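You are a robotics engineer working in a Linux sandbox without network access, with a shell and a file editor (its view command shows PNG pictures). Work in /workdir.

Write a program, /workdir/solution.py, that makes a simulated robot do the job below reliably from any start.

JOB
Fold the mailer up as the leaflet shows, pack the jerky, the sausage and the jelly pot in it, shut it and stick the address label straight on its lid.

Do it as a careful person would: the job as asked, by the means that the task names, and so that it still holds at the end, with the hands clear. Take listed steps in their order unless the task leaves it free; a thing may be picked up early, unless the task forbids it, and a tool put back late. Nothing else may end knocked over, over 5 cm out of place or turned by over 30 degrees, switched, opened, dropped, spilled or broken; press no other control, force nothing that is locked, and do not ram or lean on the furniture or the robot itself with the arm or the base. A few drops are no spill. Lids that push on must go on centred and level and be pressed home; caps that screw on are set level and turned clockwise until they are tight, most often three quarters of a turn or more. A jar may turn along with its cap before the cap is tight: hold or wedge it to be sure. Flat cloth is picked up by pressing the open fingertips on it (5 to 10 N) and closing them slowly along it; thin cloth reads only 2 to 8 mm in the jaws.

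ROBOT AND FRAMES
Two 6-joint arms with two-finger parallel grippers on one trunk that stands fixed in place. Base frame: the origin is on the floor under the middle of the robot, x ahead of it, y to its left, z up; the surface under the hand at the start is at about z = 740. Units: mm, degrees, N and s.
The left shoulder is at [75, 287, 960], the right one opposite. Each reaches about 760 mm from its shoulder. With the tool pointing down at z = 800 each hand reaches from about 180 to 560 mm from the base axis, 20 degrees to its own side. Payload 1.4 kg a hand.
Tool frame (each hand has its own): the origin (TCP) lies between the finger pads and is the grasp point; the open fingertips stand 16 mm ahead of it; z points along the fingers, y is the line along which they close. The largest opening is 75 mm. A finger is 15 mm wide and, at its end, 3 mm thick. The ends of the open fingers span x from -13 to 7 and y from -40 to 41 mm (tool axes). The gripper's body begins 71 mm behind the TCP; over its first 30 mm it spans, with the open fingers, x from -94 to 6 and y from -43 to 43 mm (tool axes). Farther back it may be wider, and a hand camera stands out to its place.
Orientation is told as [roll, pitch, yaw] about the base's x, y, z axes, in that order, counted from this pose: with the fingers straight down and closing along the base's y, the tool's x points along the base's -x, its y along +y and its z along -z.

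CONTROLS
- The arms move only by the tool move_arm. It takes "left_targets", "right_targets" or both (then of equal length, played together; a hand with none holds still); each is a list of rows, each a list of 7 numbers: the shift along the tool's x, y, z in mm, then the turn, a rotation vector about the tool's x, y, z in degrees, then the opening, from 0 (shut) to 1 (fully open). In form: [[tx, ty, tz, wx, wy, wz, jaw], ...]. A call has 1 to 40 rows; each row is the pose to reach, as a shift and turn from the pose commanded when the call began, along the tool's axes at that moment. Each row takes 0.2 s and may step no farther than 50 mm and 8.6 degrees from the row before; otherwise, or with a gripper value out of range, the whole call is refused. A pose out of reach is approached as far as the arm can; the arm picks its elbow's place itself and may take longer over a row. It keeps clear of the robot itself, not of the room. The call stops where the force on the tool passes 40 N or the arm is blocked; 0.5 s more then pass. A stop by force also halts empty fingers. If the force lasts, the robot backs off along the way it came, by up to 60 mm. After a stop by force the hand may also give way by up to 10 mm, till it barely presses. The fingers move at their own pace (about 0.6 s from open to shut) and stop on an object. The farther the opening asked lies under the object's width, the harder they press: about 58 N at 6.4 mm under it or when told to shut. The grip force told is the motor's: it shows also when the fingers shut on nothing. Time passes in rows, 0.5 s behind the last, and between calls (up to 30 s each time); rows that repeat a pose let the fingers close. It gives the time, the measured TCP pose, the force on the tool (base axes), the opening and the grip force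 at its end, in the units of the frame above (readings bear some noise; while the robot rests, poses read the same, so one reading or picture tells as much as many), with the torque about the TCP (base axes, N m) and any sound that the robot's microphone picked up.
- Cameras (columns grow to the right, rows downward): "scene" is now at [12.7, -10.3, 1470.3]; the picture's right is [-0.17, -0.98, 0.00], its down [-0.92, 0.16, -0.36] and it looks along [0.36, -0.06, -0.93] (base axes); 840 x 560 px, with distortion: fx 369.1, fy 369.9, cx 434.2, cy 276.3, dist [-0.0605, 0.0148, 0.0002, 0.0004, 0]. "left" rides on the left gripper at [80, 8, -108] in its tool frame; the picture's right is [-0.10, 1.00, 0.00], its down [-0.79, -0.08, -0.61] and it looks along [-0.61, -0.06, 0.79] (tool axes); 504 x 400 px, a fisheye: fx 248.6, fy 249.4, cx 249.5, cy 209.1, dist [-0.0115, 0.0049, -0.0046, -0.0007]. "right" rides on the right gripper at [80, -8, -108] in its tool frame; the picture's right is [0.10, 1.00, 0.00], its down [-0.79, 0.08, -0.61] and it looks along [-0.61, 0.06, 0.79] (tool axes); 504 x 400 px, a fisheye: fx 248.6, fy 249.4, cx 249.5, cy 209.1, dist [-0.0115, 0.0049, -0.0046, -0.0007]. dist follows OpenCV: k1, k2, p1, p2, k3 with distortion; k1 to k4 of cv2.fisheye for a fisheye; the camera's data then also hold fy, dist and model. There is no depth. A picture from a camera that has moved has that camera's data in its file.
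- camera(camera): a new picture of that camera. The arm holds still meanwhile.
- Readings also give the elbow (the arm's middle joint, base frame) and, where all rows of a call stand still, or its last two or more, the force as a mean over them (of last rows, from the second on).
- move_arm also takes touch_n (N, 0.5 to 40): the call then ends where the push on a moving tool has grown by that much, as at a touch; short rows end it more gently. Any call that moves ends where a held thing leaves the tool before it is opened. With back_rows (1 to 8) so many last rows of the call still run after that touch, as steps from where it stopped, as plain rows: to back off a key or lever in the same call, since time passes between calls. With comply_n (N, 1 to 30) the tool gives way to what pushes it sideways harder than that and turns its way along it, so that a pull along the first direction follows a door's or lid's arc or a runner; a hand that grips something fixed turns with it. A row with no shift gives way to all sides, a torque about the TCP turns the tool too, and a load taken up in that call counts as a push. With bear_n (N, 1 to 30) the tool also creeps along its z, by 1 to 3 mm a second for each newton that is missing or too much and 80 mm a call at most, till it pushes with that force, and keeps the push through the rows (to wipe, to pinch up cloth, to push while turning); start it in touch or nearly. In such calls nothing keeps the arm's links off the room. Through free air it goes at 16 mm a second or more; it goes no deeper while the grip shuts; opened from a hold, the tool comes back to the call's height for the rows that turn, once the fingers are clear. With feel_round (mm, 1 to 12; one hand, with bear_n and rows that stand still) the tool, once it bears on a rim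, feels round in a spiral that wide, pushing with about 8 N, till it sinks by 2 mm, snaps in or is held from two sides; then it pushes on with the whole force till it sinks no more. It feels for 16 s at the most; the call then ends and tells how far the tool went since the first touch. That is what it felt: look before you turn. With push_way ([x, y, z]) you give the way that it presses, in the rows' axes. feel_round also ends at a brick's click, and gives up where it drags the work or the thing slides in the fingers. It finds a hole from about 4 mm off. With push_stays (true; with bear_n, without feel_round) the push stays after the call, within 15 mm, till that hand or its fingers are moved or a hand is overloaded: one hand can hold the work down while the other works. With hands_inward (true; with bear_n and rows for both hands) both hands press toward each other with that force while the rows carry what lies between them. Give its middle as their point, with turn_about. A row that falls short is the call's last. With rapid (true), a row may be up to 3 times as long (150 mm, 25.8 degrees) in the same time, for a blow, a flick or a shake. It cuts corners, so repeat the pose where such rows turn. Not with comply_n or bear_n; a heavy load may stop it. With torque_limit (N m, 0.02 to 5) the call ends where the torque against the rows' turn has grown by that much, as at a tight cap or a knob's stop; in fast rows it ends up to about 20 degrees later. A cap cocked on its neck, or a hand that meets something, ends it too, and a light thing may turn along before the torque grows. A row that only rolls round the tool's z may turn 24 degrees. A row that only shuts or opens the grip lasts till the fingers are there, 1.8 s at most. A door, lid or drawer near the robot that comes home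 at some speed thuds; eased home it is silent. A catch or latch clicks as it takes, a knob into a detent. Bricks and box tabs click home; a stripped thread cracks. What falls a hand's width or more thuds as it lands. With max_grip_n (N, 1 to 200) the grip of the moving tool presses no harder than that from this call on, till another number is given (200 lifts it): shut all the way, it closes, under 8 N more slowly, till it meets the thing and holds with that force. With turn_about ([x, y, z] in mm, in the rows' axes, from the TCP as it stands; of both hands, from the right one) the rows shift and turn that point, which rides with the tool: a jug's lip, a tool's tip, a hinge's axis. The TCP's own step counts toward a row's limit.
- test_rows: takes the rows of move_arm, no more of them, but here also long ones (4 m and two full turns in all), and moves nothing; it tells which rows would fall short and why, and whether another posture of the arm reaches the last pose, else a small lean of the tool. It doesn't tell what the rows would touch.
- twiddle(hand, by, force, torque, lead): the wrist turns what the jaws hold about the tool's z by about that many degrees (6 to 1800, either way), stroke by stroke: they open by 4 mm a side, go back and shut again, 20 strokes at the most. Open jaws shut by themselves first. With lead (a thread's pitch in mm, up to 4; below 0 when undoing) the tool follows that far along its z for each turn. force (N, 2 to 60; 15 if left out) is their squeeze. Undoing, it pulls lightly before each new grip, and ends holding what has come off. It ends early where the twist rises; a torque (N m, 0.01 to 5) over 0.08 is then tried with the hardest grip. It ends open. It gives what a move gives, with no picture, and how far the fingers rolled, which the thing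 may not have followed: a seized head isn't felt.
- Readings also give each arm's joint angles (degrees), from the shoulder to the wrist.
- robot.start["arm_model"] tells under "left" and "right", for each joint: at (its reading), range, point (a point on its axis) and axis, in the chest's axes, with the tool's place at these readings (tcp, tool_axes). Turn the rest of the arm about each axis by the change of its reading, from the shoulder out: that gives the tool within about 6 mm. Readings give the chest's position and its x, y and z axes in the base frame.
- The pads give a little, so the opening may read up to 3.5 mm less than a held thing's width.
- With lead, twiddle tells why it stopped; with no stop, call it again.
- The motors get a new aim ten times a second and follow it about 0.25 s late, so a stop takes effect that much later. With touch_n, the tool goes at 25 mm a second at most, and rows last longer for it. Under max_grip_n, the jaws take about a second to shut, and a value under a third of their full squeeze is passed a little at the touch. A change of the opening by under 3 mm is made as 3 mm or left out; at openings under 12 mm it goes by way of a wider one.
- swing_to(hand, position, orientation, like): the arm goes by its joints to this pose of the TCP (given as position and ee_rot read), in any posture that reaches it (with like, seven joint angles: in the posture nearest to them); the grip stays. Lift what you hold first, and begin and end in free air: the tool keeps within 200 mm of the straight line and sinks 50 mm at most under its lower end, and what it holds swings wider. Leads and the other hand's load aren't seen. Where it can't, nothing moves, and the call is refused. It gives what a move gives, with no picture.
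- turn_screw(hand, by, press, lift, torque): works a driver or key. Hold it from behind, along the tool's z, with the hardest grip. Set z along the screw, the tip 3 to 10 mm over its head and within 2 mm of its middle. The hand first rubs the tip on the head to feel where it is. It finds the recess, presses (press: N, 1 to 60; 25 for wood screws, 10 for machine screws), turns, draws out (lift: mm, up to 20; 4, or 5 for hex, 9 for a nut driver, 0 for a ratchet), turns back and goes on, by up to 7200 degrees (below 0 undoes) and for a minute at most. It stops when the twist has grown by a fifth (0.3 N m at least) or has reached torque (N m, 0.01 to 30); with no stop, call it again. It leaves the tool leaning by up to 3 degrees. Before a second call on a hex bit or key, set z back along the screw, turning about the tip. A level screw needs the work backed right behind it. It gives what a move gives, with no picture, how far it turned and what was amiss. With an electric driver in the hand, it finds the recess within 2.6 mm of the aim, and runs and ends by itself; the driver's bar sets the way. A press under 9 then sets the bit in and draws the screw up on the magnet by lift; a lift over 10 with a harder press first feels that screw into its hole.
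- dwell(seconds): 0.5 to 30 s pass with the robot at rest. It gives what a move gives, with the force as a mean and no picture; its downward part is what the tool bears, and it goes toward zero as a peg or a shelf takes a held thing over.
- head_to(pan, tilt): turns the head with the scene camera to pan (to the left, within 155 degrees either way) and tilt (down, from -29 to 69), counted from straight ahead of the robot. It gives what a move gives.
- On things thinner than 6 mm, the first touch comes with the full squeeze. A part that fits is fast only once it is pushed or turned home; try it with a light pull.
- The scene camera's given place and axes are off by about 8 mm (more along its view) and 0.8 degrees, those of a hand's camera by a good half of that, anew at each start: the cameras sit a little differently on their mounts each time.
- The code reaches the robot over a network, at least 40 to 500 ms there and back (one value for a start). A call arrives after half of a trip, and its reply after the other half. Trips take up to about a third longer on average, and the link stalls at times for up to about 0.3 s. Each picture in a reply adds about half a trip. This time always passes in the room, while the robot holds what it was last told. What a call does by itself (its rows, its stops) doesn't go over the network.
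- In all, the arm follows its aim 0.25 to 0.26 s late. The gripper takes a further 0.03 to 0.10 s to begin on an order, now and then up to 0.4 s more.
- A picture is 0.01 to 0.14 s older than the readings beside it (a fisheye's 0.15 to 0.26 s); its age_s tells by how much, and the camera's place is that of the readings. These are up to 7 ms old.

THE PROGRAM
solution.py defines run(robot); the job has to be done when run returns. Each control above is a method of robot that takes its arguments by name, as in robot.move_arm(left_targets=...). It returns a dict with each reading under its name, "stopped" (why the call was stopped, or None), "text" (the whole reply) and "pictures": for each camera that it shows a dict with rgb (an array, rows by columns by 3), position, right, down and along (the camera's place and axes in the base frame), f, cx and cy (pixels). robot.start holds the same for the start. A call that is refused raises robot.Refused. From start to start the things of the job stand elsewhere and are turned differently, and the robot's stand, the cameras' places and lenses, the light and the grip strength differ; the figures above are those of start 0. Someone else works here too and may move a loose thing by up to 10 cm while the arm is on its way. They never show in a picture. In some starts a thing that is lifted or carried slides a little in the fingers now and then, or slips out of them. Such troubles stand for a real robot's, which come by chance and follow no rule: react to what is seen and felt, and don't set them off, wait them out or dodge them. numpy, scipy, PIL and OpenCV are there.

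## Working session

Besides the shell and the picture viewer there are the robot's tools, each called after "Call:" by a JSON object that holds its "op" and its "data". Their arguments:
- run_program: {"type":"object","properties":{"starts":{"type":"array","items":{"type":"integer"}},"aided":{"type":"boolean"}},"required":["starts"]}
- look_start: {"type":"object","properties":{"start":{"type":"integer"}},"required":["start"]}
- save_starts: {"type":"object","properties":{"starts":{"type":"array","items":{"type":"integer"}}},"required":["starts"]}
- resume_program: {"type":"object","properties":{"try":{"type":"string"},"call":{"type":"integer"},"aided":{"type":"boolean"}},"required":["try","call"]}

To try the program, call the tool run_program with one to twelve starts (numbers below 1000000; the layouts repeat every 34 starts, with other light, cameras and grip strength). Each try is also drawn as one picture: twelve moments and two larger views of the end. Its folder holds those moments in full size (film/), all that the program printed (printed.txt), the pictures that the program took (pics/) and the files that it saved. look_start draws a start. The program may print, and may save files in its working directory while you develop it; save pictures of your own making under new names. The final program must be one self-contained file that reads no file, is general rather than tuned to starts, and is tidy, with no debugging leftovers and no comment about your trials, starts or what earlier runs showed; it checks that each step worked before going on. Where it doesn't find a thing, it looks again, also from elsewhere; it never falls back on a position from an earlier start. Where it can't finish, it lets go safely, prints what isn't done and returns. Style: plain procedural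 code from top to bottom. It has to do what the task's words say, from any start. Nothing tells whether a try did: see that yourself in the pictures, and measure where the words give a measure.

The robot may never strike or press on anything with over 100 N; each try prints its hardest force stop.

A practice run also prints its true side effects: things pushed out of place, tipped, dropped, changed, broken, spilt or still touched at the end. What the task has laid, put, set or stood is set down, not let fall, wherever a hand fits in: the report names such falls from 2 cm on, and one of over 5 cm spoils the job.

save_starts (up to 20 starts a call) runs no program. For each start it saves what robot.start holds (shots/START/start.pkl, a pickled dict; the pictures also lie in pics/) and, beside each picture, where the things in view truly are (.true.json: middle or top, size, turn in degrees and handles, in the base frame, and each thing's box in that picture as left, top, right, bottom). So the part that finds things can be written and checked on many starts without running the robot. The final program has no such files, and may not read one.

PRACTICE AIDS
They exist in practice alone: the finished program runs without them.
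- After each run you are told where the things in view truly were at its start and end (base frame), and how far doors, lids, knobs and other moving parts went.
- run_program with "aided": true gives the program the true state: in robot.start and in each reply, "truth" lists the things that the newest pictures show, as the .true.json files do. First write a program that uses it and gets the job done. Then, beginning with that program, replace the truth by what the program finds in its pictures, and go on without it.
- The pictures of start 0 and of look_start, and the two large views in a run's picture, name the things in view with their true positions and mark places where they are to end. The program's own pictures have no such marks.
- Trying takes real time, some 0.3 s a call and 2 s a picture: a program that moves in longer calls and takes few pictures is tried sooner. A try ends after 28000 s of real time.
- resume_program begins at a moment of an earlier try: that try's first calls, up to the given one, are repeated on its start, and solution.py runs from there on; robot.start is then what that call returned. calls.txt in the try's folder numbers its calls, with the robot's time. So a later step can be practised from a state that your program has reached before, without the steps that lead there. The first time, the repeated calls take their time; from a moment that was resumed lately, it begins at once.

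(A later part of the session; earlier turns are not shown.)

```bash
cd /workdir; cat src/2_vision.py
```

```text
# ---------------------------------------------------------------- pictures

def add_colours(view):
    """Measure the picture's colours against the table's."""
    red, green, blue = cv2.split(cv2.GaussianBlur(view.rgb.astype(np.float32), (0, 0), .8) + 1)
    warmth, greenness = np.log(red / blue), np.log(green / np.sqrt(red * blue))
    lit = red + green + blue > 90
    table_warmth = np.percentile(cv2.blur(warmth, (7, 7))[lit], 6)
    view.warmth = (warmth - table_warmth) / .8  # 0 on the table, 1 on card, about 0.4 on grey
    bare = lit & (np.abs(view.warmth) < .1)
    view.greenness = greenness - np.median(greenness[bare])
    view.light = green / np.median(green[bare])
    view.redness = red - np.exp(table_warmth) * blue  # zero on the table, in light or shade
    view.table = (view.warmth < .22) & (np.abs(view.greenness) < .08) & (view.light > .3)
    view.card = (np.abs(view.warmth - 1.1) < .35) & (np.abs(view.greenness) < .09)


def take_picture(camera):
    """A view: a picture with its camera's true place."""
    if camera in SIDE:
        dwell(.5)
    view = SimpleNamespace(**call('camera', camera=camera)['pictures'][camera], camera=camera)
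    view.eye = view.read_eye = vec(*view.position)
    view.axes = view.read_axes = np.column_stack([view.right, view.down, view.along])
    if camera in SIDE:
        p, R = read_pose(camera)
        view.q, view.gap = read_joints(camera), jaw_gap(camera)
        view.read_eye, view.read_axes = R.T @ (view.eye - p), R.T @ view.axes
    add_colours(view)
    return placed(view, S.errors[camera])


def placed(view, errors):
    """The view with its camera where it truly is, given these errors of its mount and arm."""
    p, R = true_pose(view.camera, view.q, errors) if view.camera in SIDE else (np.zeros(3), np.eye(3))
    return SimpleNamespace(**{**vars(view), 'eye': p + R @ (view.read_eye + errors[-6:-3]),
                              'axes': R @ from_turn(errors[-3:]) @ view.read_axes})


def project(view, points):
    x, y, z = np.moveaxis((points - view.eye) @ view.axes, -1, 0)
    k = view.dist
    if view.model == 'fisheye':
        r = np.hypot(x, y) + 1e-9
        angle = np.arctan2(r, z)
        a = np.minimum(angle, 1.4) ** 2
        scale = angle * (1 + a * (k[0] + a * (k[1] + a * (k[2] + a * k[3])))) / r
        u, v = x * scale, y * scale
    else:
        x, y = x / z, y / z
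        a = x * x + y * y
        scale = 1 + a * (k[0] + a * (k[1] + a * k[4]))
        u = x * scale + 2 * k[2] * x * y + k[3] * (a + 2 * x * x)
        v = y * scale + 2 * k[3] * x * y + k[2] * (a + 2 * y * y)
    return np.stack([view.f * u + view.cx, view.fy * v + view.cy], -1)


def sample(image, pixels, outside=0):
    return map_coordinates(image, [pixels[..., 1], pixels[..., 0]], order=1, cval=outside)


def square(half, cell):
    """A level grid of offsets; rows run along y and columns along x."""
    line = np.arange(-round(half / cell), round(half / cell) + 1) * cell
    return np.stack([*np.meshgrid(line, line), np.zeros((len(line),) * 2)], -1)


def draw(shape, polygons):
    mask = np.zeros(shape, np.uint8)
    for polygon in polygons:
        cv2.fillPoly(mask, [np.round(polygon * 16).astype(np.int32)], 1, shift=4)
    return mask


def closed_line(corners, spacing):
    """Points along a polygon, its corners among them."""
    corners = vec(*corners)
    return np.vstack([np.linspace(a, b, int(np.linalg.norm(b - a) / spacing) + 1, endpoint=False)
                      for a, b in zip(corners, np.roll(corners, -1, 0))])


def find_table(view):
    """Note the table's rectangle, short of the leaflet at its back."""
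    ground = vec(500, 0, TABLE_Z) + square(800, 5)
    bare = sample(view.table.astype(np.float32), project(view, ground)) > .9
    bare = cv2.morphologyEx(bare.astype(np.uint8), cv2.MORPH_OPEN, np.ones((5, 5)))
    _, blobs, stats, _ = cv2.connectedComponentsWithStats(bare)
    near = (ground[..., 0] > 100) & (ground[..., 0] < 700)
    points = ground[(blobs > 0) & (stats[blobs, cv2.CC_STAT_AREA] > 1500) & near][:, :2]
    if len(points) < 4000:
        raise Failure('the table is not in sight')
    S.table = SimpleNamespace(front=np.percentile(points[:, 0], .5) + 5, back=750,
                              left=np.percentile(points[:, 1], 99.7), right=np.percentile(points[:, 1], .3))


def over_table(view):
    """The part of the picture that has the table as its background."""
    t = S.table
    rim = closed_line([(t.front, t.left, TABLE_Z), (t.back, t.left, TABLE_Z),
                       (t.back, t.right, TABLE_Z), (t.front, t.right, TABLE_Z)], 20)
    return draw(view.table.shape, [project(view, rim)]) > 0


def match(view, layers, stencil, middle, half, turns, cell, plane=np.eye(3)):
    """The best score, place and turn of a flat stencil laid on a plane through `middle`."""
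    reach = 85
    ground = middle + square(half + reach, cell) @ plane.T
    pixels = project(view, ground)
    maps = np.dstack([sample(layer.astype(np.float32), pixels) for layer in layers])
    offsets, best = square(reach, cell), (-np.inf, middle, 0)
    for turn in turns:
        along, across, _ = np.moveaxis(np.abs(offsets @ rot(Z, turn)), -1, 0)
        weights = np.dstack(stencil(along, across)).astype(np.float32)
        score = cv2.matchTemplate(maps, weights / weights.clip(0).sum(), cv2.TM_CCORR)
        row, column = np.unravel_index(score.argmax(), score.shape)
        if score.max() > best[0]:
            best = score.max(), ground[row + len(offsets) // 2, column + len(offsets) // 2], turn
    return best


def inside(distance):
    """1 within a border and 0 beyond it, with a soft step; `distance` counts outward."""
    return np.clip(.5 - distance / 2, 0, 1)


def jerky_stencil(along, across):
    box, sticker = (inside(np.maximum(along - a, across - b)) for a, b in ((50, 26), (42, 19.5)))
    return box - 1.5 * sticker, .3 * sticker - .6 * (box - sticker)


def sausage_stencil(along, across):
    out = np.hypot(np.maximum(along - 51, 0), across) - 19
    band = inside(along - 28)
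    return inside(out) * (2 - 2 * band) - inside(out - 8) * (1 - band), (2 * inside(out) - inside(out - 6)) * band * .5


def jelly_stencil(along, across):
    out = np.hypot(along, across) - 23
    return [2 * inside(out) - inside(out - 7)]


def label_stencil(along, across):
    out = np.maximum(along - 42, across - 30)
    return [2 * inside(out) - inside(out - 8) - .8 * inside(out + 7)]


# size: length, width, height; face: the height of what its stencil shows
THINGS = {
    'sausage': SimpleNamespace(size=(140, 38, 36), face=18, stencil=sausage_stencil, colours=('red', 'cream')),
    'jerky': SimpleNamespace(size=(100, 52, 20), face=20, stencil=jerky_stencil, colours=('green', 'cream')),
    'jelly pot': SimpleNamespace(size=(46, 46, 38), face=37, stencil=jelly_stencil, colours=('gold',)),
    'label': SimpleNamespace(size=(84, 60, 0), face=75, stencil=label_stencil, colours=('white',)),
}
FOODS = ('sausage', 'jerky', 'jelly pot')


def colour(view, name):
    warmth, greenness, light = view.warmth, view.greenness, view.light
    return {'red': (warmth > .8) & (greenness < -.11),
            'green': (warmth < .85) & (greenness > .12) & (light < 1),
            'gold': (warmth > .75) & (greenness > .06) & (light > .45),
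            'cream': (np.abs(warmth - .55) < .25) & (np.abs(greenness) < .12) & (light > .95),
            'white': (np.abs(warmth - .35) < .3) & (light > 1.25)}[name]


def find_thing(view, name, near, half, raised=0):
    """A food or the label within `half` of a place: its middle at table height and its turn, or None."""
    thing = THINGS[name]
    layers = [colour(view, shade) for shade in thing.colours]
    middle = vec(near[0], near[1], TABLE_Z + raised + thing.face)
    turns = [0] if name == 'jelly pot' else np.arange(-90, 90, 5)
    _, middle, turn = match(view, layers, thing.stencil, middle, half, turns, 3)
    score, middle, turn = match(view, layers, thing.stencil, middle, 6, turn + np.arange(-5, 5.1, .5), 1)
    found = SimpleNamespace(place=vec(*middle[:2], TABLE_Z), turn=turn, score=score)
    return found if score > (.55 if name == 'label' else .4) else None


# ---------------------------------------------------------------- the model of the card

def card_panels():
    """name: (parent, a point of its hinge, the way it reaches out from there, its flat outline)."""
    def mirrored(half):
        return half + [(-x, y) for x, y in half[::-1]]

    panels = {
        'floor': (None, (0, 0), (1, 0), mirrored([(100.9, -61.5), (100.9, 61.5)])),
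        'front': ('floor', (0, -61.5), (0, -1), mirrored([(97.5, -61.5), (97.5, -131.3), (11, -131.3), (6, -122.5)])),
        'back': ('floor', (0, 61.5), (0, 1), mirrored([(97.5, 61.5), (97.5, 130.7)])),
        'lid': ('back', (0, 130.7), (0, 1), mirrored([(90, 130.7), (90, 250)])),
        'flap': ('lid', (0, 250), (0, 1), mirrored([(85, 250), (85, 294), (80, 305), (72, 311), (63, 313.2)])),
    }
    ear = [(97.5, 64.5), (152, 64.5), (156, 69.5), (156, 112.5), (131, 126.5), (97.5, 128.8)]
    wing = [(90, 132.5), (101, 135), (111, 139.5), (120, 146), (131, 156.5), (150, 184), (150, 221.7), (90, 244.5)]
    for side, s in (('left', -1), ('right', 1)):
        for name, parent, hinge, outline in (
                ('front ear', 'front', 97.5, [(x, -y) for x, y in ear]),
                ('back ear', 'back', 97.5, ear),
                ('wing', 'lid', 90, wing),
                ('outer', 'floor', 100.9, [(100.9, -63), (169.7, -63), (169.7, 63), (100.9, 63)]),
                ('top', side + ' outer', 169.7, [(169.7, -59), (176.6, -58.5), (176.6, 58.5), (169.7, 59)]),
                ('inner', side + ' top', 176.6, [(176.6, -58.5), (245.5, -55.6), (245.5, 55.6), (176.6, 58.5)])):
            panels[f'{side} {name}'] = (parent, (s * hinge, 0), (s, 0), [(s * x, y) for x, y in outline])
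    return panels


PANELS = card_panels()
RIMS = {name: closed_line([(x, y, 1.5) for x, y in panel[3]], 7) for name, panel in PANELS.items()}
RIM_ENDS = np.cumsum([len(rim) for rim in RIMS.values()])[:-1]
RIM_NEXT = np.concatenate([np.roll(part, -1) for part in np.split(np.arange(sum(map(len, RIMS.values()))), RIM_ENDS)])
HINGES = list(PANELS)[1:]
LINE_WEIGHT = 2


def card_points(box):
    """The rims of all panels and their normals; box holds x, y, yaw and each hinge's angle."""
    frames = {'floor': (rot(Z, box['yaw']), vec(box['x'], box['y'], TABLE_Z))}
    for name in HINGES:
        parent, hinge, (dx, dy), _ = PANELS[name]
        (R, p), fold, hinge = frames[parent], rot((dy, -dx, 0), box[name]), vec(*hinge, 1.5)
        frames[name] = R @ fold, p + R @ (hinge - fold @ hinge)
    return (np.vstack([RIMS[name] @ R.T + p for name, (R, p) in frames.items()]),
            np.vstack([np.tile(R[:, 2], (len(RIMS[name]), 1)) for name, (R, _) in frames.items()]))


def silhouette(view, points):
    return draw(view.table.shape, np.split(project(view, points), RIM_ENDS))


def box_point(x, y, z):
    return vec(S.box['x'], S.box['y'], TABLE_Z) + box_way(x, y, z)


def box_way(x, y, z):
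    return rot(Z, S.box['yaw']) @ vec(x, y, z)


def in_box(point):
    return (point - box_point(0, 0, 0)) @ rot(Z, S.box['yaw'])


def card_evidence(view):
    """1 where the picture shows card, -1 where it shows the table."""
    return (view.card & over_table(view)).astype(np.float32) - view.table


def best_shift(evidence, mask, reach):
    """The score of the best shift of a mask over the evidence, and that shift in pixels."""
    padded = cv2.copyMakeBorder(evidence, reach, reach, reach, reach, cv2.BORDER_CONSTANT)
    score = cv2.matchTemplate(padded, mask.astype(np.float32), cv2.TM_CCORR)
    _, best, _, shift = cv2.minMaxLoc(score)
    return best, vec(*shift) - reach


def search_box(view, turns, reach):
    """Shift and turn the whole model to where it covers the card in the scene picture best."""
    evidence, tries = card_evidence(view), []
    for turn in turns:
        box = {**S.box, 'yaw': wrap(S.box['yaw'] + turn)}
        tries.append((*best_shift(evidence, silhouette(view, card_points(box)[0]), reach), box))
    _, shift, S.box = max(tries, key=lambda item: item[0])
    ground = box_point(0, 0, 0) + square(3 * reach, 2).reshape(-1, 3)
    miss = project(view, ground) - project(view, box_point(0, 0, 0)) - shift
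    S.box['x'], S.box['y'], _ = ground[np.argmin(np.hypot(*miss.T))]


def rim_edges(view, box, reach):
    """Where the card's outline against the table is seen, within `reach` pixels of the model's.

    Gives the rim points concerned, their face (+-1.5 mm), their outward normals in the picture
    and the seen edge's coordinate along each normal.
    """
    points, normals = card_points(box)
    mask = (silhouette(view, points + 1.5 * normals) | silhouette(view, points - 1.5 * normals)).astype(np.float32)
    middles = (points + points[RIM_NEXT]) / 2
    pixels = project(view, middles)
    across = unit((project(view, points[RIM_NEXT]) - project(view, points)) @ [[0, 1], [-1, 0]] + 1e-9)
    index, outward = np.tile(np.arange(len(points)), 2), np.vstack([across, -across])
    thick = (project(view, middles + 1.5 * normals) - pixels)[index]
    face = np.sign((thick * outward).sum(1))
    pixels = pixels[index] + face[:, None] * thick
    free = sum(sample(mask, pixels + k * outward, 1) for k in (2, 4)) < .05
    index, outward, face, pixels = index[free], outward[free], face[free], pixels[free]

    offsets = np.arange(-reach - 4, reach + 4.1, .5)
    scan = pixels[:, None] + offsets[:, None] * outward[:, None]
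    warmth, redness = sample(view.warmth, scan, .5), sample(view.redness, scan)
    card_to_table = (np.minimum(warmth[:, :-14], warmth[:, 2:-12]) > .72) & \
                    (np.maximum(warmth[:, 12:-2], warmth[:, 14:]) < .27)
    fall, offsets = redness[:, 5:-9] - redness[:, 9:-5], offsets[8:-8]
    before, here, after = fall[:, :-2], fall[:, 1:-1], fall[:, 2:]
    peak = card_to_table[:, 1:-1] & (here >= before) & (here > after)
    exact = offsets + .25 * (before - after) / np.minimum(before - 2 * here + after, -1e-6)
    nearest = np.argmin(np.where(peak, np.abs(offsets), np.inf), 1)
    seen = (pixels * outward).sum(1) + exact[np.arange(len(index)), nearest]
    found = peak.any(1)
    return SimpleNamespace(index=index[found], face=1.5 * face[found], outward=outward[found], seen=seen[found])


def edge_misses(view, edges, points, normals):
    spots = (points[edges.index] + points[RIM_NEXT[edges.index]]) / 2 + edges.face[:, None] * normals[edges.index]
    return (project(view, spots) * edges.outward).sum(1) - edges.seen


def solve(misses, x, mean, spread, scale, rounds=2):
    """Gauss-Newton steps on misses (pixels), shy of those beyond `scale`, with a prior on x."""
    for _ in range(rounds):
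        miss = misses(x)
        slope = np.column_stack([misses(x + .01 * d) - miss for d in np.diag(spread)]) / .01
        weight = .25 / (1 + (miss / scale) ** 2)
        normal = slope.T @ (slope * weight[:, None]) + np.eye(len(x))
        x = x - spread * np.linalg.solve(normal, slope.T @ (weight * miss) + (x - mean) / spread)
    return x


def fit_edges(model, mean, spread, reaches):
    """Fit x, where model(x) gives a box and views, to the card's outline; gives x and the edges used."""
    x = mean
    for reach in reaches:
        box, views = model(x)
        edges = [rim_edges(view, box, reach) for view in views]

        def misses(trial):
            trial_box, trial_views = model(trial)
            card = card_points(trial_box)
            return np.concatenate([edge_misses(view, part, *card) for view, part in zip(trial_views, edges)])

        x = solve(misses, x, mean, spread, reach / 4)
    return x, edges


def fit_box(views, loose=()):
    """Bring the model in line with the views; `loose` names the hinges that may have moved far."""
    names = ['x', 'y', 'yaw'] + HINGES
    spread = vec(10, 10, 5, *(.1 if name in S.fixed else 15 if name in loose else 1 if abs(S.box[name]) < 5 else 4
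                              for name in HINGES))
    x, edges = fit_edges(lambda x: (dict(zip(names, x)), views), vec(*(S.box[name] for name in names)),
                         spread, (10, 6, 3, 3))
    S.box = dict(zip(names, x))
    return edges


def disagreement(view):
    """The share of the card in the picture that the model does not account for, either way."""
    evidence, mask = card_evidence(view), silhouette(view, card_points(S.box)[0])
    wrong = np.where(mask > 0, evidence < 0, evidence > 0).astype(np.uint8)
    wrong = cv2.erode(wrong, np.ones((3, 3))) & cv2.dilate(mask, np.ones((41, 41)))
    return wrong.sum() / max(1, (mask * np.abs(evidence)).sum())


def line_evidence(view):
    """Positive along cut edges and borders of the card, slightly negative on its smooth faces."""
    known = (view.card | view.table).astype(np.uint8)
    known = cv2.erode(cv2.morphologyEx(known, cv2.MORPH_CLOSE, np.ones((5, 5))), np.ones((5, 5)))
    shade = np.log(view.light)
    slope = cv2.GaussianBlur(np.hypot(*np.gradient(shade)), (0, 0), 1)
    plain = np.median(slope[view.card]) if view.card.any() else 0
    return (np.clip((slope - plain) / .04, 0, 1) - .15).astype(np.float32) * known


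def sketch(view, points):
    """The model's picture: 1 on its panels, 2 on the rims that are in sight."""
    image, rims = np.zeros(view.table.shape, np.uint8), np.split(points, RIM_ENDS)
    pixels = np.split(np.round(16 * project(view, points)).astype(np.int32), RIM_ENDS)
    depth = [np.linalg.norm(rim.mean(0) - view.eye) + 1000 * (rim[:, 2].max() < TABLE_Z + 8) for rim in rims]
    for index in np.argsort(depth)[::-1]:
        cv2.fillPoly(image, [pixels[index]], 1, shift=4)
        cv2.polylines(image, [pixels[index]], True, 2, 2, shift=4)
    return image


def scan_hinges(views, ranges):
    """Try each of these hinges through its range and keep the angle that fits the pictures best."""
    evidence = [(card_evidence(view), LINE_WEIGHT * line_evidence(view)) for view in views] if ranges else []

    def score(angles):
        points = card_points({**S.box, **angles})[0]
        total = -sum(abs(angle - ranges[name][0]) for name, angle in angles.items())
        for view, (card, lines) in zip(views, evidence):
            image = sketch(view, points)
            total += card[image > 0].sum() * .3 + lines[image == 2].sum()
        return total

    if 'flap' in ranges:  # the lid and its flap can only be told together
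        S.box.update(max(({'lid': lid, 'flap': flap} for lid in np.arange(*ranges['lid'][1:], 7.)
                          for flap in np.arange(*ranges['flap'][1:], 13.)), key=score))
    for name, (_, low, high) in ranges.items():
        S.box.update(max(({name: angle} for angle in np.arange(low, high + 1, 4.)), key=score))
    for reach, step in ((12, 3), (3, 1)):
        for name in ranges:
            S.box.update(max(({name: S.box[name] + change} for change in range(-reach, reach + 1, step)), key=score))


def look(*hands, **ranges):
    """Update the model from the scene camera and these hands' cameras.

    Each range is (expected, lowest, highest) for a hinge that was just worked on.
    """
    views = [take_picture(camera) for camera in ('scene', *hands)]
    ranges = {name.replace('_', ' '): limits for name, limits in ranges.items() if name.replace('_', ' ') not in S.fixed}
    S.box.update({name: limits[0] for name, limits in ranges.items()})
    start, fits = S.box.copy(), []
    searches = ((), 0), ((-10, -5, 0, 5, 10), 25), (range(-60, 61, 5), 90), (range(0, 360, 6), 130)
    for turns, reach in searches[:3] if S.fixed else searches:
        if reach:
            S.box = start.copy()
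            search_box(views[0], turns, reach)
        for _ in range(2 if ranges else 1):
            scan_hinges(views, ranges)
            fit_box(views, ranges)
        fits.append((disagreement(views[0]) + .004 * len(fits), S.box))
        if fits[-1][0] < .02 + .004 * len(fits):
            break
    S.box = min(fits, key=lambda fit: fit[0])[1]
    return views


# ---------------------------------------------------------------- calibration

SCENE_SPREAD = vec(10, 10, 12, .8, .8, .8)
# For the left hand, mirrored for the right: fingertips, bearing and size of the tilt, camera's bearing.
CALIBRATION_POSES = (((400, 190, 880), -90, 10, 100), ((380, 60, 870), -90, 45, 90), ((470, 110, 890), -10, 40, 100),
                     ((400, 120, 870), -90, 45, 180), ((340, 40, 900), 0, 5, 170), ((450, -60, 880), -30, 40, 200),
                     ((350, 130, 890), 160, 10, 130))


def find_blank():
    """Find the table and the flat blank, and fit the scene camera's place to its outline."""
    view = take_picture('scene')
    find_table(view)
    S.box = {'x': 400, 'y': -50, 'yaw': 0, **dict.fromkeys(HINGES, 0)}
    for turns, reach in ((range(0, 360, 10), 170), (range(0, 360, 6), 60), (range(-12, 13, 2), 30)):
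        search_box(view, turns, reach)

    def model(x):
        return {**S.box, 'x': x[0], 'y': x[1], 'yaw': x[2]}, [placed(view, x[3:])]

    x, (edges,) = fit_edges(model, np.r_[S.box['x'], S.box['y'], S.box['yaw'], S.errors['scene']],
                            np.r_[30, 30, 10, SCENE_SPREAD], (12, 8, 5, 3, 3))
    S.box, (view,) = model(x)
    S.errors['scene'] = x[3:]
    return (view, edges) if len(edges.seen) > 100 and disagreement(view) < .05 else None


def outline_in_hand_view(view):
    """The blank's edges in a picture whose camera is some degrees off its reading."""
    _, shift = best_shift(card_evidence(view), silhouette(view, card_points(S.box)[0]), 45)
    guess = np.r_[0, 0, 0, view.axes @ np.degrees(vec(shift[1], -shift[0], 0) / view.f)]

    def model(x):
        return S.box, [SimpleNamespace(**{**vars(view), 'eye': view.eye + x[:3], 'axes': from_turn(x[3:]) @ view.axes})]

    return fit_edges(model, guess, vec(8, 8, 8, 3, 3, 3), (25, 15, 8, 4, 3))[1][0]


def fingertips_in(views):
    """Pairs of a corner of an open fingertip, in the tool's frame, and the pixel that shows it."""
    first, pairs = views[0], []
    for s in (1, -1):
        corner = vec(7, s * (first.gap / 2 + 1.2), TIP[2])
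        expected = project(SimpleNamespace(**{**vars(first), 'eye': first.read_eye, 'axes': first.read_axes}), corner)
        pixels = expected + square(22, .25)[..., :2]
        patches = [sample(view.light, pixels) for view in views]
        shade = np.mean([patch / np.percentile(patch, 70) for patch in patches], 0)
        dark = (shade < (np.percentile(shade, 4) + np.percentile(shade, 70)) / 2).astype(np.uint8)
        blobs = cv2.connectedComponents(dark)[1]
        finger = pixels[blobs == np.bincount(blobs[-1], dark[-1]).argmax()]
        end = finger[finger[:, 1] < finger[:, 1].min() + 2]
        if np.ptp(end[:, 0]) < 9:
            pairs.append((corner, vec(end[:, 0].mean(), end[:, 1].min())))
    return pairs


def adjust(sightings):
    """Fit the blank's place and the errors of all cameras and arms to the sightings together."""
    fingertips = {hand: fingertips_in([view for view, _ in sightings if view.camera == hand]) for hand in SIDE}

    def unpack(x):
        return {**S.box, 'x': x[0], 'y': x[1], 'yaw': x[2]}, {'scene': x[3:9], 'left': x[9:24], 'right': x[24:]}

    def misses(x):
        box, errors = unpack(x)
        card, parts = card_points(box), []
        for view, edges in sightings:
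            view = placed(view, errors[view.camera])
            parts.append(edge_misses(view, edges, *card))
            if view.camera in SIDE:
                p, R = true_pose(view.camera, view.q, errors[view.camera])
                parts += [2 * (project(view, p + R @ corner) - pixel) for corner, pixel in fingertips[view.camera]]
        return np.concatenate(parts)

    mean = np.r_[S.box['x'], S.box['y'], S.box['yaw'], np.zeros(36)]
    x = np.r_[mean[:3], S.errors['scene'], np.zeros(30)]
    for scale in (100, 5, 1.5):
        x = solve(misses, x, mean, np.r_[30, 30, 10, SCENE_SPREAD, ARM_SPREAD, ARM_SPREAD], scale)
    S.box, S.errors = unpack(x)
    return np.median(np.abs(misses(x)))


def calibrate():
    """Show the flat blank to each hand's camera from several sides."""
    for pan, tilt in ((0, 62), (-8, 66), (8, 58)):
        call('head_to', pan=pan, tilt=tilt)
        S.errors = {'scene': np.zeros(6), 'left': np.zeros(15), 'right': np.zeros(15)}
        park('left', 'right')
        sightings = [find_blank()]
        if not sightings[0]:
            continue
        for hand, s in SIDE.items():
            for point, bearing, lead, camera_side in CALIBRATION_POSES:
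                R = tilted(rot(Z, s * bearing) @ X, lead, rot(Z, s * camera_side) @ X)
                travel(hand, tip(vec(1, s, 1) * point, R, OPEN))
                view = take_picture(hand)
                sightings.append((view, outline_in_hand_view(view)))
            park(hand)
        before = box_point(0, 250, 0), box_point(0, -130, 0)
        look()
        undisturbed = np.abs(np.subtract(before, (box_point(0, 250, 0), box_point(0, -130, 0)))).max() < 3
        if undisturbed and adjust(sightings) < .8:
            return
    raise Failure('the flat blank was not found, or the cameras could not be calibrated on it')
```

```bash
cd /workdir; cat src/3_room.py src/9_run.py src/5_pack.py; cat dev/harness.py
```

```text
# ---------------------------------------------------------------- finding and carrying the foods

GRIP_FORCE = 8
GRIP_HEIGHT = {'sausage': 9, 'jerky': 7, 'jelly pot': 14}  # of the fingertips over the thing's foot
MAP_CORNER, MAP_CELL, MAP_SHAPE = vec(0, -900), 4, (450, 250)


def locate(name):
    """Find a food or the label anywhere on the table, from more than one side if need be."""
    hand = 'right' if name == 'label' else 'left'
    s, best = SIDE[hand], None
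    for camera, spot in (('scene', None), (hand, None), (hand, (400, 330)), (hand, (400, 130)), (hand, (330, 480))):
        if spot:
            travel(hand, tip(vec(spot[0], s * spot[1], 960), DOWN, OPEN))
        found = find_thing(take_picture(camera), name, (450, s * 270), 380)
        if found and (not best or found.score > best.score):
            best = found
        if best and best.score > (.65 if name == 'label' else .5):
            break
    if not best:
        raise Failure(f'the {name} was not found')
    S.things[name] = best
    return best


def locate_nearby(name):
    """Find a food with the left hand's camera near where it was, or else anywhere."""
    found = find_thing(take_picture('left'), name, S.things[name].place, 130)
    if not found or found.score < .5:
        park('left')
        return locate(name)
    S.things[name] = found
    return found


def rectangle(place, turn, length, width):
    corners = vec([1, 1, 0], [-1, 1, 0], [-1, -1, 0], [1, -1, 0]) * (length / 2, width / 2, 0)
    return place + corners @ rot(Z, turn).T


def footprint(name):
    return rectangle(S.things[name].place, S.things[name].turn, *THINGS[name].size[:2])


def label_way(label):
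    """The direction from the label's free end, which faces the robot, into the feeder."""
    way = rot(Z, label.turn) @ X
    return way * np.sign(way[0])


def feeder_outline():
    label = S.things['label']
    return closed_line(rectangle(label.place + 42 * label_way(label), label.turn, 120, 120), 10)


def room_from(polygons):
    """A function that tells how far points on the table lie from the nearest of these polygons."""
    taken = draw(MAP_SHAPE, [(polygon[:, :2] - MAP_CORNER) / MAP_CELL for polygon in polygons])
    distance = cv2.distanceTransform(1 - taken, cv2.DIST_L2, 5).clip(0, 100) * MAP_CELL
    return lambda points: sample(distance, (points[..., :2] - MAP_CORNER) / MAP_CELL)


def room_from_others(name):
    return room_from([footprint(other) for other in FOODS if other != name and other not in S.packed])


def holding_pose(name, place, R, lift=0):
    return tip(place + Z * (GRIP_HEIGHT[name] + lift), R)


def holding_ease(name, place, R, room, lifts=(0, 45, 90)):
    """The ease of coming down on a place with these tool axes; `room` is that from the other foods."""
    balls = holding_pose(name, place, R)[0] + HAND_BALLS[:, :3] @ R.T
    clear = np.maximum(room(balls), balls[:, 2] - TABLE_Z - 38) - HAND_BALLS[:, 3]
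    return min(clear.min(), *(ease('left', holding_pose(name, place, R, lift)) for lift in lifts))


def closing_across(turn, tilt):
    """Tool axes that close across the direction `turn`."""
    way = rot(Z, turn) @ X
    return tilted(-way, tilt, way)


def grasps(name, tilts=(0, 10, 20), thing=None, least=4):
    """Tool axes with which the left hand can take a food where it lies, or as `thing` would lie; the best first."""
    thing, room, options = thing or S.things[name], room_from_others(name), []
    fingers = rectangle(-6.5 * X, 0, 27, THINGS[name].size[1] + 28)
    for turn in range(0, 360, 20) if name == 'jelly pot' else (thing.turn, thing.turn + 180):
        finger_room = room(thing.place + fingers @ rot(Z, turn).T).min()
        for tilt in tilts:
            R = closing_across(turn, tilt)
            spare = holding_ease(name, thing.place, R, room)
            if spare > least:
                options.append((abs(tilt) - min(20, spare) - 4 * min(12, finger_room), R))
    return [R for _, R in sorted(options, key=lambda option: option[0])]


def drag_nearer(name):
    """Take a food that no proper grasp reaches by one end, askew if need be, and drag it along the table."""
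    thing, room, (length, width, _) = S.things[name], room_from_others(name), THINGS[name].size
    shift, options = 80 * unit(vec(430, 340, TABLE_Z) - thing.place), []
    for along, flip, skew, tilt in product((1, -1), (0, 180), range(-20, 21, 10), range(-30, 51, 10)):
        end, R = thing.place + rot(Z, thing.turn) @ X * along * .6 * (length - width), closing_across(thing.turn + flip + skew, tilt)
        spare = min(holding_ease(name, end + share * shift, R, room, (0, 45)) for share in (0, .5, 1))
        options.append((10 * min(4, spare) - abs(skew) - abs(tilt) / 3, end, R))
    _, end, R = max(options, key=lambda option: option[0])
    travel('left', (*holding_pose(name, end, R, 45)[:2], OPEN), 100)
    move('left', holding_pose(name, end, R, 2), step=10)
    jaws('left', 0, GRIP_FORCE)
    move('left', holding_pose(name, end + shift, R, 2), step=10)
    jaws('left', OPEN)
    lift_off('left', height=70)
    thing.place = thing.place + shift


def pick(name, plan):
    """Take a food with the left hand. plan() gives the tool axes to use and what else goes with them."""
    width = THINGS[name].size[1]
    for _ in range(5):
        choice = plan()
        if not choice:
            return None
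        R, place, turn = choice[0], S.things[name].place, S.things[name].turn
        travel('left', (*holding_pose(name, place, R, 60)[:2], min(OPEN, width + 22)), 100)
        seen = locate_nearby(name)
        turned = 0 if name == 'jelly pot' else wrap(2 * (seen.turn - turn)) / 2
        if np.linalg.norm(seen.place - place) > 15 or abs(turned) > 8:
            continue
        R = rot(Z, turned) @ R
        over, down = (holding_pose(name, seen.place, R, lift) for lift in (40, 0))
        travel('left', (*over[:2], min(OPEN, width + 22)), 0 if np.linalg.norm(where('left') - place) < 100 else 100)
        trail = (where('left') - over[0] - R @ TIP) * (1, 1, 0)
        move('left', (down[0] - .7 * trail, R, None), step=12)
        if where('left')[2] < TABLE_Z + GRIP_HEIGHT[name] + 7:
            jaws('left', 0, GRIP_FORCE)
            if abs(jaw_gap('left') - width) < 9:
                move('left', holding_pose(name, seen.place, R, 48), step=15)
                if holds(name):
                    return rot(Z, -turned) @ R, *choice[1:]
            jaws('left', min(OPEN, width + 22))
        move('left', holding_pose(name, seen.place, R, 90))
        locate_nearby(name)
    raise Failure(f'the {name} could not be picked up')


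def holds(name):
    return abs(jaw_gap('left') - THINGS[name].size[1]) < 12


def free_spot(name, keep_out):
    """A grasp for a food and the handiest place outside `keep_out` where that grasp can set it."""
    thing, others = S.things[name], room_from_others(name)
    outline = closed_line(footprint(name), 15) - thing.place
    places = vec(450, 450, TABLE_Z) + square(260, 13).reshape(-1, 3)
    options = []
    for turn in [0] if name == 'jelly pot' else np.arange(0, 180, 15):
        points = places[:, None] + outline @ rot(Z, turn).T
        on_table = (points[..., 0].min(1) > S.table.front + 8) & (points[..., 1].max(1) < S.table.left - 12) & \
                   (points[..., 0].max(1) < S.table.back - 15)
        room = np.minimum(keep_out(points).min(1) - 12, others(points).min(1) - 30)
        cost = np.abs(np.hypot(*(places - shoulder('left'))[:, :2].T) - 350).clip(110) - 3 * room.clip(0, 12) + \
            .15 * np.linalg.norm(places - thing.place, axis=1)
        options += [(cost[i], places[i], turn) for i in np.flatnonzero(on_table & (room > 0))]
    ways, spare = [R for tilt in (0, 10, 20, -10, 30, -20, 40, -30, 50) for R in grasps(name, [tilt])[:2]], None
    for _, place, turn in sorted(options, key=lambda option: option[0])[:100]:
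        spins = sorted(range(-150, 151, 30), key=abs) if name == 'jelly pot' else (turn, turn + 180)
        choice = next(((R, place, spin) for R, spin in product(ways, spins)
                       if holding_ease(name, place, rot(Z, spin) @ R, others) > 4), None)
        if choice and grasps(name, thing=SimpleNamespace(place=place, turn=thing.turn + turn), least=10):
            return choice
        spare = spare or choice
    return spare


def set_aside(name, keep_out):
    """Move a food to a free place within easy reach."""
    choice = pick(name, lambda: free_spot(name, keep_out))
    if choice:
        R, place, spin = choice
        R = rot(Z, spin) @ R
        travel('left', holding_pose(name, place, R, 48))
        if holds(name):
            move('left', holding_pose(name, place, R, 12), holding_pose(name, place, R), step=10)
        jaws('left', min(OPEN, THINGS[name].size[1] + 20))
        move('left', holding_pose(name, place, R, 90))
        S.things[name].place = place
    else:
        drag_nearer(name)
    locate_nearby(name)


# ---------------------------------------------------------------- making room and laying out the blank

BLANK_MIDDLE = vec(0, 45, 0)
BLANK_RADIUS = 280
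CREEP = .35
DRAG_POINTS = [(x, y) for x in (-65, 65) for y in (-96, 0, 96, 165, 220, 280)] + [(x, 0) for x in (-210, -135, 135, 210)]


def choose_spots():
    """Where the floor is to lie for the walls, for the right side and for the rest: clear of the feeder."""
    x = max(385, S.table.front + 80)
    dx, y = (feeder_outline() - (x, 0, 0))[:, :2].T

    def clear_of_disc(radius):
        return np.max(y + np.sqrt((radius ** 2 - dx ** 2).clip(0)), where=np.abs(dx) < radius, initial=-999)

    def clear_of_hook(reach):
        return np.max(y + reach + 140, where=(dx > -70) & (dx < 150), initial=-999)

    walls = max(-30, clear_of_disc(BLANK_RADIUS + 12) - BLANK_MIDDLE[1], clear_of_disc(265), clear_of_hook(131))
    rest = max(-30, np.max(y + 250, where=np.abs(dx) < 200, initial=-999))
    S.spots = {'walls': (x, walls, 0), 'right': (x, max(walls, clear_of_hook(247)), -90), 'rest': (x, rest, -90)}


def blank_route():
    """Poses of the blank's middle from where it lies to its place for the walls: first shifted, then turned."""
    x, y, yaw = S.spots['walls']
    start, goal = box_point(*BLANK_MIDDLE), vec(x, y, TABLE_Z) + BLANK_MIDDLE
    corner = vec(start[0], goal[1], TABLE_Z) if goal[1] > start[1] else vec(goal[0], start[1], TABLE_Z)
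    corner = (start + goal) / 4 + corner / 2
    turn = wrap(yaw - S.box['yaw'])
    route = [(middle, S.box['yaw']) for a, b in ((start, corner), (corner, goal))
             for middle in np.linspace(a, b, int(np.linalg.norm(b - a) / 20) + 1, endpoint=False)]
    return route + [(goal, S.box['yaw'] + part) for part in np.linspace(0, turn, int(abs(turn) / 6) + 2)]


def work_area():
    """Room from all that the card and the hands will sweep on the table."""
    boxes = []
    for middle, yaw in blank_route():
        x, y, _ = middle - rot(Z, yaw) @ BLANK_MIDDLE
        boxes.append({**S.box, 'x': x, 'y': y, 'yaw': yaw})
    for x, y, yaw in np.linspace(S.spots['walls'], S.spots['right'], 13):
        boxes.append({**S.box, 'x': x, 'y': y, 'yaw': yaw, 'back': 90, 'front': 90})
    x, y, _ = S.spots['walls']
    hooks = [rectangle(vec(x + 42, y + 225, 0), 0, 150, 450), rectangle(vec(x + 35, S.spots['rest'][1] + 190, 0), 0, 150, 380)]
    return room_from(hooks + [rim for box in boxes for rim in np.split(card_points(box)[0], RIM_ENDS)])


def make_room():
    """Move the foods that lie where the mailer is to be folded, or are hard to reach."""
    locate('label')
    choose_spots()
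    for name in FOODS:
        locate(name)
    keep_out = work_area()
    for moves in range(10):
        in_the_way = [name for name in FOODS if keep_out(closed_line(footprint(name), 10)).min() < 4
                      or moves < 5 and not grasps(name, range(-30, 31, 10))]
        if not in_the_way:
            return
        set_aside(next((name for name in in_the_way if free_spot(name, keep_out)), in_the_way[0]), keep_out)
    raise Failure('the foods could not be moved out of the way')


def drag_poses(points, route):
    """Both hands' poses with their fingertips on two points of the blank, as far as they can follow its route.

    The fingertips creep on the card, so they go farther than it is meant to.
    """
    poses, (first_middle, first_yaw) = [], route[0]
    for middle, yaw in route:
        middle, yaw = middle + CREEP * (middle - first_middle), yaw + CREEP * (yaw - first_yaw)
        spots = {hand: middle + rot(Z, yaw) @ (vec(*point, 3) - BLANK_MIDDLE) for hand, point in zip(SIDE, points)}
        apart, nearest = spots['left'] - spots['right'], min(spot[0] for spot in spots.values())
        if apart[1] < 120 or np.linalg.norm(apart) < 185 or nearest < S.table.front + 20:
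            break
        pair = {hand: tip(spot, tilted(-SIDE[hand] * unit(apart), 20, rot(Z, -35 * SIDE[hand]) @ (shoulder(hand) - spot)), 0)
                for hand, spot in spots.items()}
        if min(ease(hand, (p + lift * Z, R)) for hand, (p, R, _) in pair.items() for lift in (0, 70)) < 10:
            break
        poses.append(pair)
    return poses


def drag_blank():
    """Press both hands on the blank and take it as far along its route as they can."""
    route = blank_route()
    pairs = sorted(((a, b) for a in DRAG_POINTS for b in DRAG_POINTS), key=lambda pair: -np.hypot(*np.subtract(*pair)))
    poses = max((drag_poses(pair, route) for pair in pairs), key=len)
    if len(poses) < 2:
        raise Failure('the blank lies out of reach')
    move_hands({hand: [(p + 70 * Z, R, 0)] for hand, (p, R, _) in poses[0].items()}, step=40)
    move_hands({hand: [(p + 10 * Z, R, 0), lean(hand, (p, R, 0), -10 * Z)] for hand, (p, R, _) in poses[0].items()}, step=15)
    for hand in SIDE:
        points = np.array([p + R @ TIP for p, R, _ in (pair[hand] for pair in poses)])
        for pair, way in zip(poses[1:], unit(np.diff(points, axis=0) + 1e-6)):
            pair[hand] = lean(hand, pair[hand], 5 * way - 10 * Z)
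    move_hands({hand: [pair[hand] for pair in poses[1:]] for hand in SIDE}, step=15)
    lift_off('left', 'right', height=70)
    middle, yaw = route[len(poses) - 1]
    S.box['x'], S.box['y'], _ = middle - rot(Z, yaw) @ BLANK_MIDDLE
    S.box['yaw'] = wrap(yaw)


def is_at(spot, slack=15, turn=5):
    x, y, yaw = S.spots[spot]
    return np.hypot(S.box['x'] - x, S.box['y'] - y) < slack and abs(wrap(S.box['yaw'] - yaw)) < turn


def lay_out_blank():
    """Bring the blank in front of the robot, its lid to the left."""
    park('left', 'right')
    for _ in range(14):
        look('left', 'right')
        if is_at('walls'):
            return park('left', 'right')
        drag_blank()
    raise Failure('the blank could not be laid out')


# ---------------------------------------------------------------- the job

STEPS = (
    ('finding the blank', calibrate),
    ('making room', make_room),
    ('laying out the blank', lay_out_blank),
    ('folding up the front wall', fold_front_wall),
    ('folding up the back wall', fold_back_wall),
    ('turning', lambda: carry_to('right')),
    ('folding in the right ears', lambda: fold_ears('right')),
    ('locking the right side', lambda: fold_side('right')),
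    ('folding in the left ears', lambda: fold_ears('left')),
    ('locking the left side', lambda: fold_side('left')),
    ('packing the sausage', lambda: pack('sausage')),
    ('packing the jerky', lambda: pack('jerky')),
    ('packing the jelly pot', lambda: pack('jelly pot')),
    ('folding in the wings of the lid', crease_wings),
    ('folding in the tuck flap', crease_flap),
    ('shutting the lid', shut_lid),
    ('sticking the label on', stick_label),
)


def begin(robot):
    S.robot, S.reply = robot, robot.start
    S.command = {hand: (*read_pose(hand), min(OPEN, jaw_gap(hand))) for hand in SIDE}
    S.errors = {'scene': np.zeros(6), 'left': np.zeros(15), 'right': np.zeros(15)}
    S.adrift, S.things, S.packed, S.fixed, S.clicks = set(SIDE), {}, [], {}, 0


def let_go():
    """Set down a food that the left hand may hold, and take both hands away."""
    if S.command['left'][2] == 0 and jaw_gap('left') > 25:
        p, R, _ = commanded('left')
        move('left', (p - Z * (where('left')[2] - TABLE_Z - 8), R, None), step=5, touch_n=8)
    move_hands({hand: [(None, None, np.clip(jaw_gap(hand) + 15, 35, OPEN))] for hand in SIDE})
    lift_off(*SIDE)
    park(*SIDE)


def run(robot):
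    begin(robot)
    for number, (_, step) in enumerate(STEPS):
        try:
            step()
        except Failure as failure:
            print(f'Stopped: {failure}. Not done:', ', '.join(name for name, _ in STEPS[number:]))
            with suppress(Failure):
                let_go()
            return
    print('The mailer is folded, packed, shut and labelled.')
# ---------------------------------------------------------------- packing

PACKING = {'sausage': (8, 3), 'jerky': (-11, 3), 'jelly pot': (-10, 23)}  # y in the mailer, height of the foot


def over_mailer(R, y):
    """The left hand's way in over the side wall, clear of the lid, with its fingertips 125 mm up."""
    return [tip(box_point(*point), R) for point in ((-190, -60, 130), (0, -50, 130), (0, y - 8, 115))]


def push_sausage_back(R):
    def at(y, z, force=0, gap=0):
        return lean('left', tip(box_point(0, y, z), R, gap), box_way(0, force, 0))

    move('left', at(8, 55, gap=None), at(-15, 55, gap=None), at(-25, 55), at(-25, 55), at(-28, 22), step=15)
    move('left', at(-10, 20, 1), at(19, 20, 1.5), at(19, 20, 2.5), step=6)
    move('left', at(5, 25), step=15)


def put_in(name, R):
    """Set the food in the left hand down in the mailer; tells whether it was still held then."""
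    y, foot = PACKING[name]
    camera_side = in_box(box_point(0, 0, 0) + R[:, 0])
    R = rot(Z, 180 - np.degrees(np.arctan2(camera_side[1], camera_side[0]))) @ R
    way_in = over_mailer(R, y)
    travel('left', way_in[0])
    if not holds(name):
        return False
    move('left', *way_in[1:], holding_pose(name, box_point(0, y, foot), R, 45))
    over, down = (holding_pose(name, box_point(0, y, foot), R, lift) for lift in (45, 1))
    trail = (where('left') - over[0] - R @ TIP) * (1, 1, 0)
    move('left', (down[0] - .7 * trail, R, None), step=10)
    held = holds(name)
    jaws('left', THINGS[name].size[1] + 9)
    if name == 'sausage':
        push_sausage_back(R)
    move('left', tip(box_point(0, y, 80), R), step=15)
    move('left', *way_in[::-1])
    return held


def lies_in_mailer(name):
    x, y, _ = in_box(S.things[name].place)
    return abs(x) < 92 and abs(y) < 60


def pack(name):
    for _ in range(6):
        choice = pick(name, lambda: grasps(name)[:1])
        if not choice:
            set_aside(name, room_from([rectangle(box_point(0, 0, 0), S.box['yaw'], 440, 500)]))
            continue
        done = put_in(name, choice[0])
        jaws('left', OPEN)
        park('left')
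        look('left')
        if done or locate(name) and lies_in_mailer(name):
            return S.packed.append(name)
    raise Failure(f'the {name} could not be packed')


import sys,os,glob,pickle,time,traceback; sys.path.insert(0,'/workdir/dev')
import numpy as np, cv2, main
from main import *
np.set_printoptions(precision=1,suppress=True,linewidth=200)
SH={'front':('front wall','F'),'back':('back wall','B'),'lid':('lid','lid'),'flap':('tuck flap','tf')}
for s in('left','right'):
    for a,b,c in(('front ear','front ear','fe'),('back ear','back ear','be'),('wing','lid wing','w'),('outer','outer wall','o'),('top','wall top','t'),('inner','inner wall','i')): SH[f'{s} {a}']=(f'{s} {b}',s[0]+c)
H=SimpleNamespace(n=0,truth={},now={},last={},verbose=0,dump=0,k=0)
def tang(n):
    t=H.now.get('mailer '+SH[n][0]); return t['now'] if t else None
def changes():
    o=[]; m=H.now.get('mailer')
    if m:
        v=(*m['centre'],m['yaw'],m['tilt'])
        if np.abs(np.subtract(v,H.last.get('M',0))).max()>1.5: H.last['M']=v; o.append('M%.0f,%.0f,%.0f y%.0f t%.0f'%(v[0],v[1],v[2]-741,v[3],v[4]))
    for n in SH:
        a=tang(n)
        if a is not None and abs(a-H.last.get(n,0))>1.4: H.last[n]=a; o.append(f'{SH[n][1]}={a:.0f}')
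    for n in FOODS+('address label','label feeder'):
        t=H.now.get(n)
        if t and n not in getattr(S,'packed',()):
            v=(*t['centre'],t['yaw'],t['tilt'])
            if np.abs(np.subtract(v,H.last.get(n,0))).max()>2: H.last[n]=v; o.append(n[:5]+'%.0f,%.0f,%.0f y%.0f t%.0f'%(v[0],v[1],v[2]-740,v[3],v[4]))
    return ' '.join(o)
def caller():
    f=[x for x in traceback.extract_stack() if x.filename.endswith('main.py') and x.name not in('call','send','move','move_hands','jaws','dwell','take_picture','travel','park','look','follow','lift_off','both_hands','<listcomp>')]
    return f'{f[-1].name[:12]}:{f[-1].lineno}' if f else ''
class Spy:
    def __init__(s,r): s.r=r; s.start=r.start; s.Refused=r.Refused
    def __getattr__(s,n):
        def f(**k):
            r=getattr(s.r,n)(**k); H.n+=1
            if r.get('truth') is not None: H.now={t['name']:t for t in r['truth']}; H.truth.update(H.now)
            c=changes(); x=[f'{k}:{r[k]}'[:150] for k in r if 'out of reach' in k or k=='heard']+([f"STOP {r['stopped']}"[:110]] if r.get('stopped') else [])
            if (c and n!='camera') or x or (H.verbose and n=='move_arm'):
                hs=[h for h in SIDE if h+'_targets' in k]; old=S.reply; t=''
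                if hs and hasattr(S,'box'):
                    S.reply=r; t=' '.join(f"{h[0]}{in_box(where(h)).round().astype(int)}g{jaw_gap(h):.0f}".replace('  ',' ') for h in hs); S.reply=old
                print(f"  {H.n} {caller()} {c}",t,*x)
            elif c: print(f"  {H.n} seen {c}")
            return r
        return f
def overlay(v,lines=True):
    im=v.rgb[...,::-1].copy(); g=np.log(.45)/np.log(np.clip(np.median(im)/255,.1,.8)); im=(255*(im/255.)**min(1,g)).astype(np.uint8)
    im=cv2.resize(im,None,fx=2,fy=2,interpolation=cv2.INTER_CUBIC); uv=project(v,card_points(S.box)[0])*2+.5
    for p in np.split(uv,RIM_ENDS)*lines: cv2.polylines(im,[(p*16).astype(np.int32)],True,(0,255,0),1,cv2.LINE_AA,4)
    return im
_look=main.look
def look(*a,**k):
    t0=time.process_time(); before=dict(S.box); V=_look(*a,**k); m=H.truth.get('mailer'); o=''
    if m:
        T={n:(H.truth.get('mailer '+SH[n][0]) or {}).get('now') for n in SH}
        o=f"err {S.box['x']-m['centre'][0]:.1f},{S.box['y']-m['centre'][1]:.1f},{wrap(S.box['yaw']-m['yaw']):.1f} "+' '.join(f"{SH[n][1]}={S.box[n]:.0f}/{T[n]:.0f}" for n in SH if T[n] is not None and (abs(S.box[n]-T[n])>3 or (n.replace(' ','_') in k or n in k) and abs(T[n]-before[n])>3))
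    else: o=f"{S.box['x']:.0f},{S.box['y']:.0f},{S.box['yaw']:.0f} "+' '.join(f"{SH[n][1]}={S.box[n]:.0f}" for n in SH if abs(S.box[n]-before[n])>3)
    print(f"  {H.n} LOOK {caller()} d{disagreement(V[0]):.3f} {time.process_time()-t0:.1f}s",o)
    est=dict(S.box)
    if H.cheat:
        for n in SH:
            if tang(n) is not None or SH[n][0] and H.truth.get('mailer '+SH[n][0]): S.box[n]=H.truth['mailer '+SH[n][0]]['now']
    if H.dump: pickle.dump(dict(before=before,after=est,a=a,k=k,table=S.table,truth=dict(H.truth),views=[{x:y for x,y in vars(v).items() if not(isinstance(y,np.ndarray) and y.ndim==2 and y.size>9)} for v in V]),open(f'look{H.n:04d}.pkl','wb'))
    return V
main.look=look
_ft=main.find_thing
def find_thing(view,name,*a,**k):
    f=_ft(view,name,*a,**k); t=H.now.get('address label' if name=='label' else name)
    print(f"  {H.n} find {name} {view.camera}",f and f"{f.score:.2f} "+(f"err {(f.place-t['centre'])[:2]} {wrap(2*(f.turn-t['yaw']-90*(name=='label')))/2*(name!='jelly pot'):.0f}" if t else f"{f.place[:2]} {f.turn}")); return f
main.find_thing=find_thing
_hl=main.held_label
def held_label(g):
    r=_hl(g); print('  held',g,r); return r
main.held_label=held_label
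_felt=main.felt
def felt(h,*a):
    f=_felt(h,*a); print('  felt',(f@rot(Z,S.box['yaw'])).round(1),in_box(where(h)).round()); return f
main.felt=felt
def key(r): return vec(r['time'],sum(r['left_position']),sum(r['right_position']),sum(r['left_ee_rot']),sum(r['right_ee_rot']))
def drive(robot,stop=99,verbose=0,dump=1,steps=None,after=None,cheat=0):
    begin(Spy(robot)); k=0; out=sys.stdout; t00=time.time(); log=[]
    if robot.start['time']>0:
        d=lambda f:np.abs((vec(*map(float,os.path.basename(f)[:-4].split('_')))-key(robot.start))*[.5,3,3,3,3]).sum()-1e-5*(os.path.getmtime(f)-time.time())
        f=min(glob.glob('/workdir/dev/ck2/*.pkl'),key=d); a,b=pickle.load(open(f,'rb')); vars(S).update(a); vars(H).update(b); k=H.k; print('checkpoint',round(d(f),1),k,H.n)
    H.verbose=verbose; H.cheat=cheat; H.dump=dump; steps=steps or main.STEPS
    sys.stdout=open('log.txt','w')
    try:
        for i in range(k,len(steps)+1):
            H.k=i
            if i: pickle.dump(({k:v for k,v in vars(S).items() if k not in('robot','reply')},vars(H)),open('/workdir/dev/ck2/%.1f_%.1f_%.1f_%.1f_%.1f.pkl'%tuple(key(S.reply)),'wb'))
            log.append(f'{i}@{H.n}')
            if i>=min(stop,len(steps)): break
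            print(f"== {i} {steps[i][0]} call {H.n} t{S.reply['time']:.0f} real {time.time()-t00:.0f}"); steps[i][1]()
        if after: after()
    except Failure as e: print('FAILURE',e); log.append(f'FAILURE {e}')
    except Exception: traceback.print_exc(file=sys.stdout); log.append(traceback.format_exc()[-500:])
    finally: sys.stdout.close(); sys.stdout=out
    print(*log,f'real {time.time()-t00:.0f}s')
```

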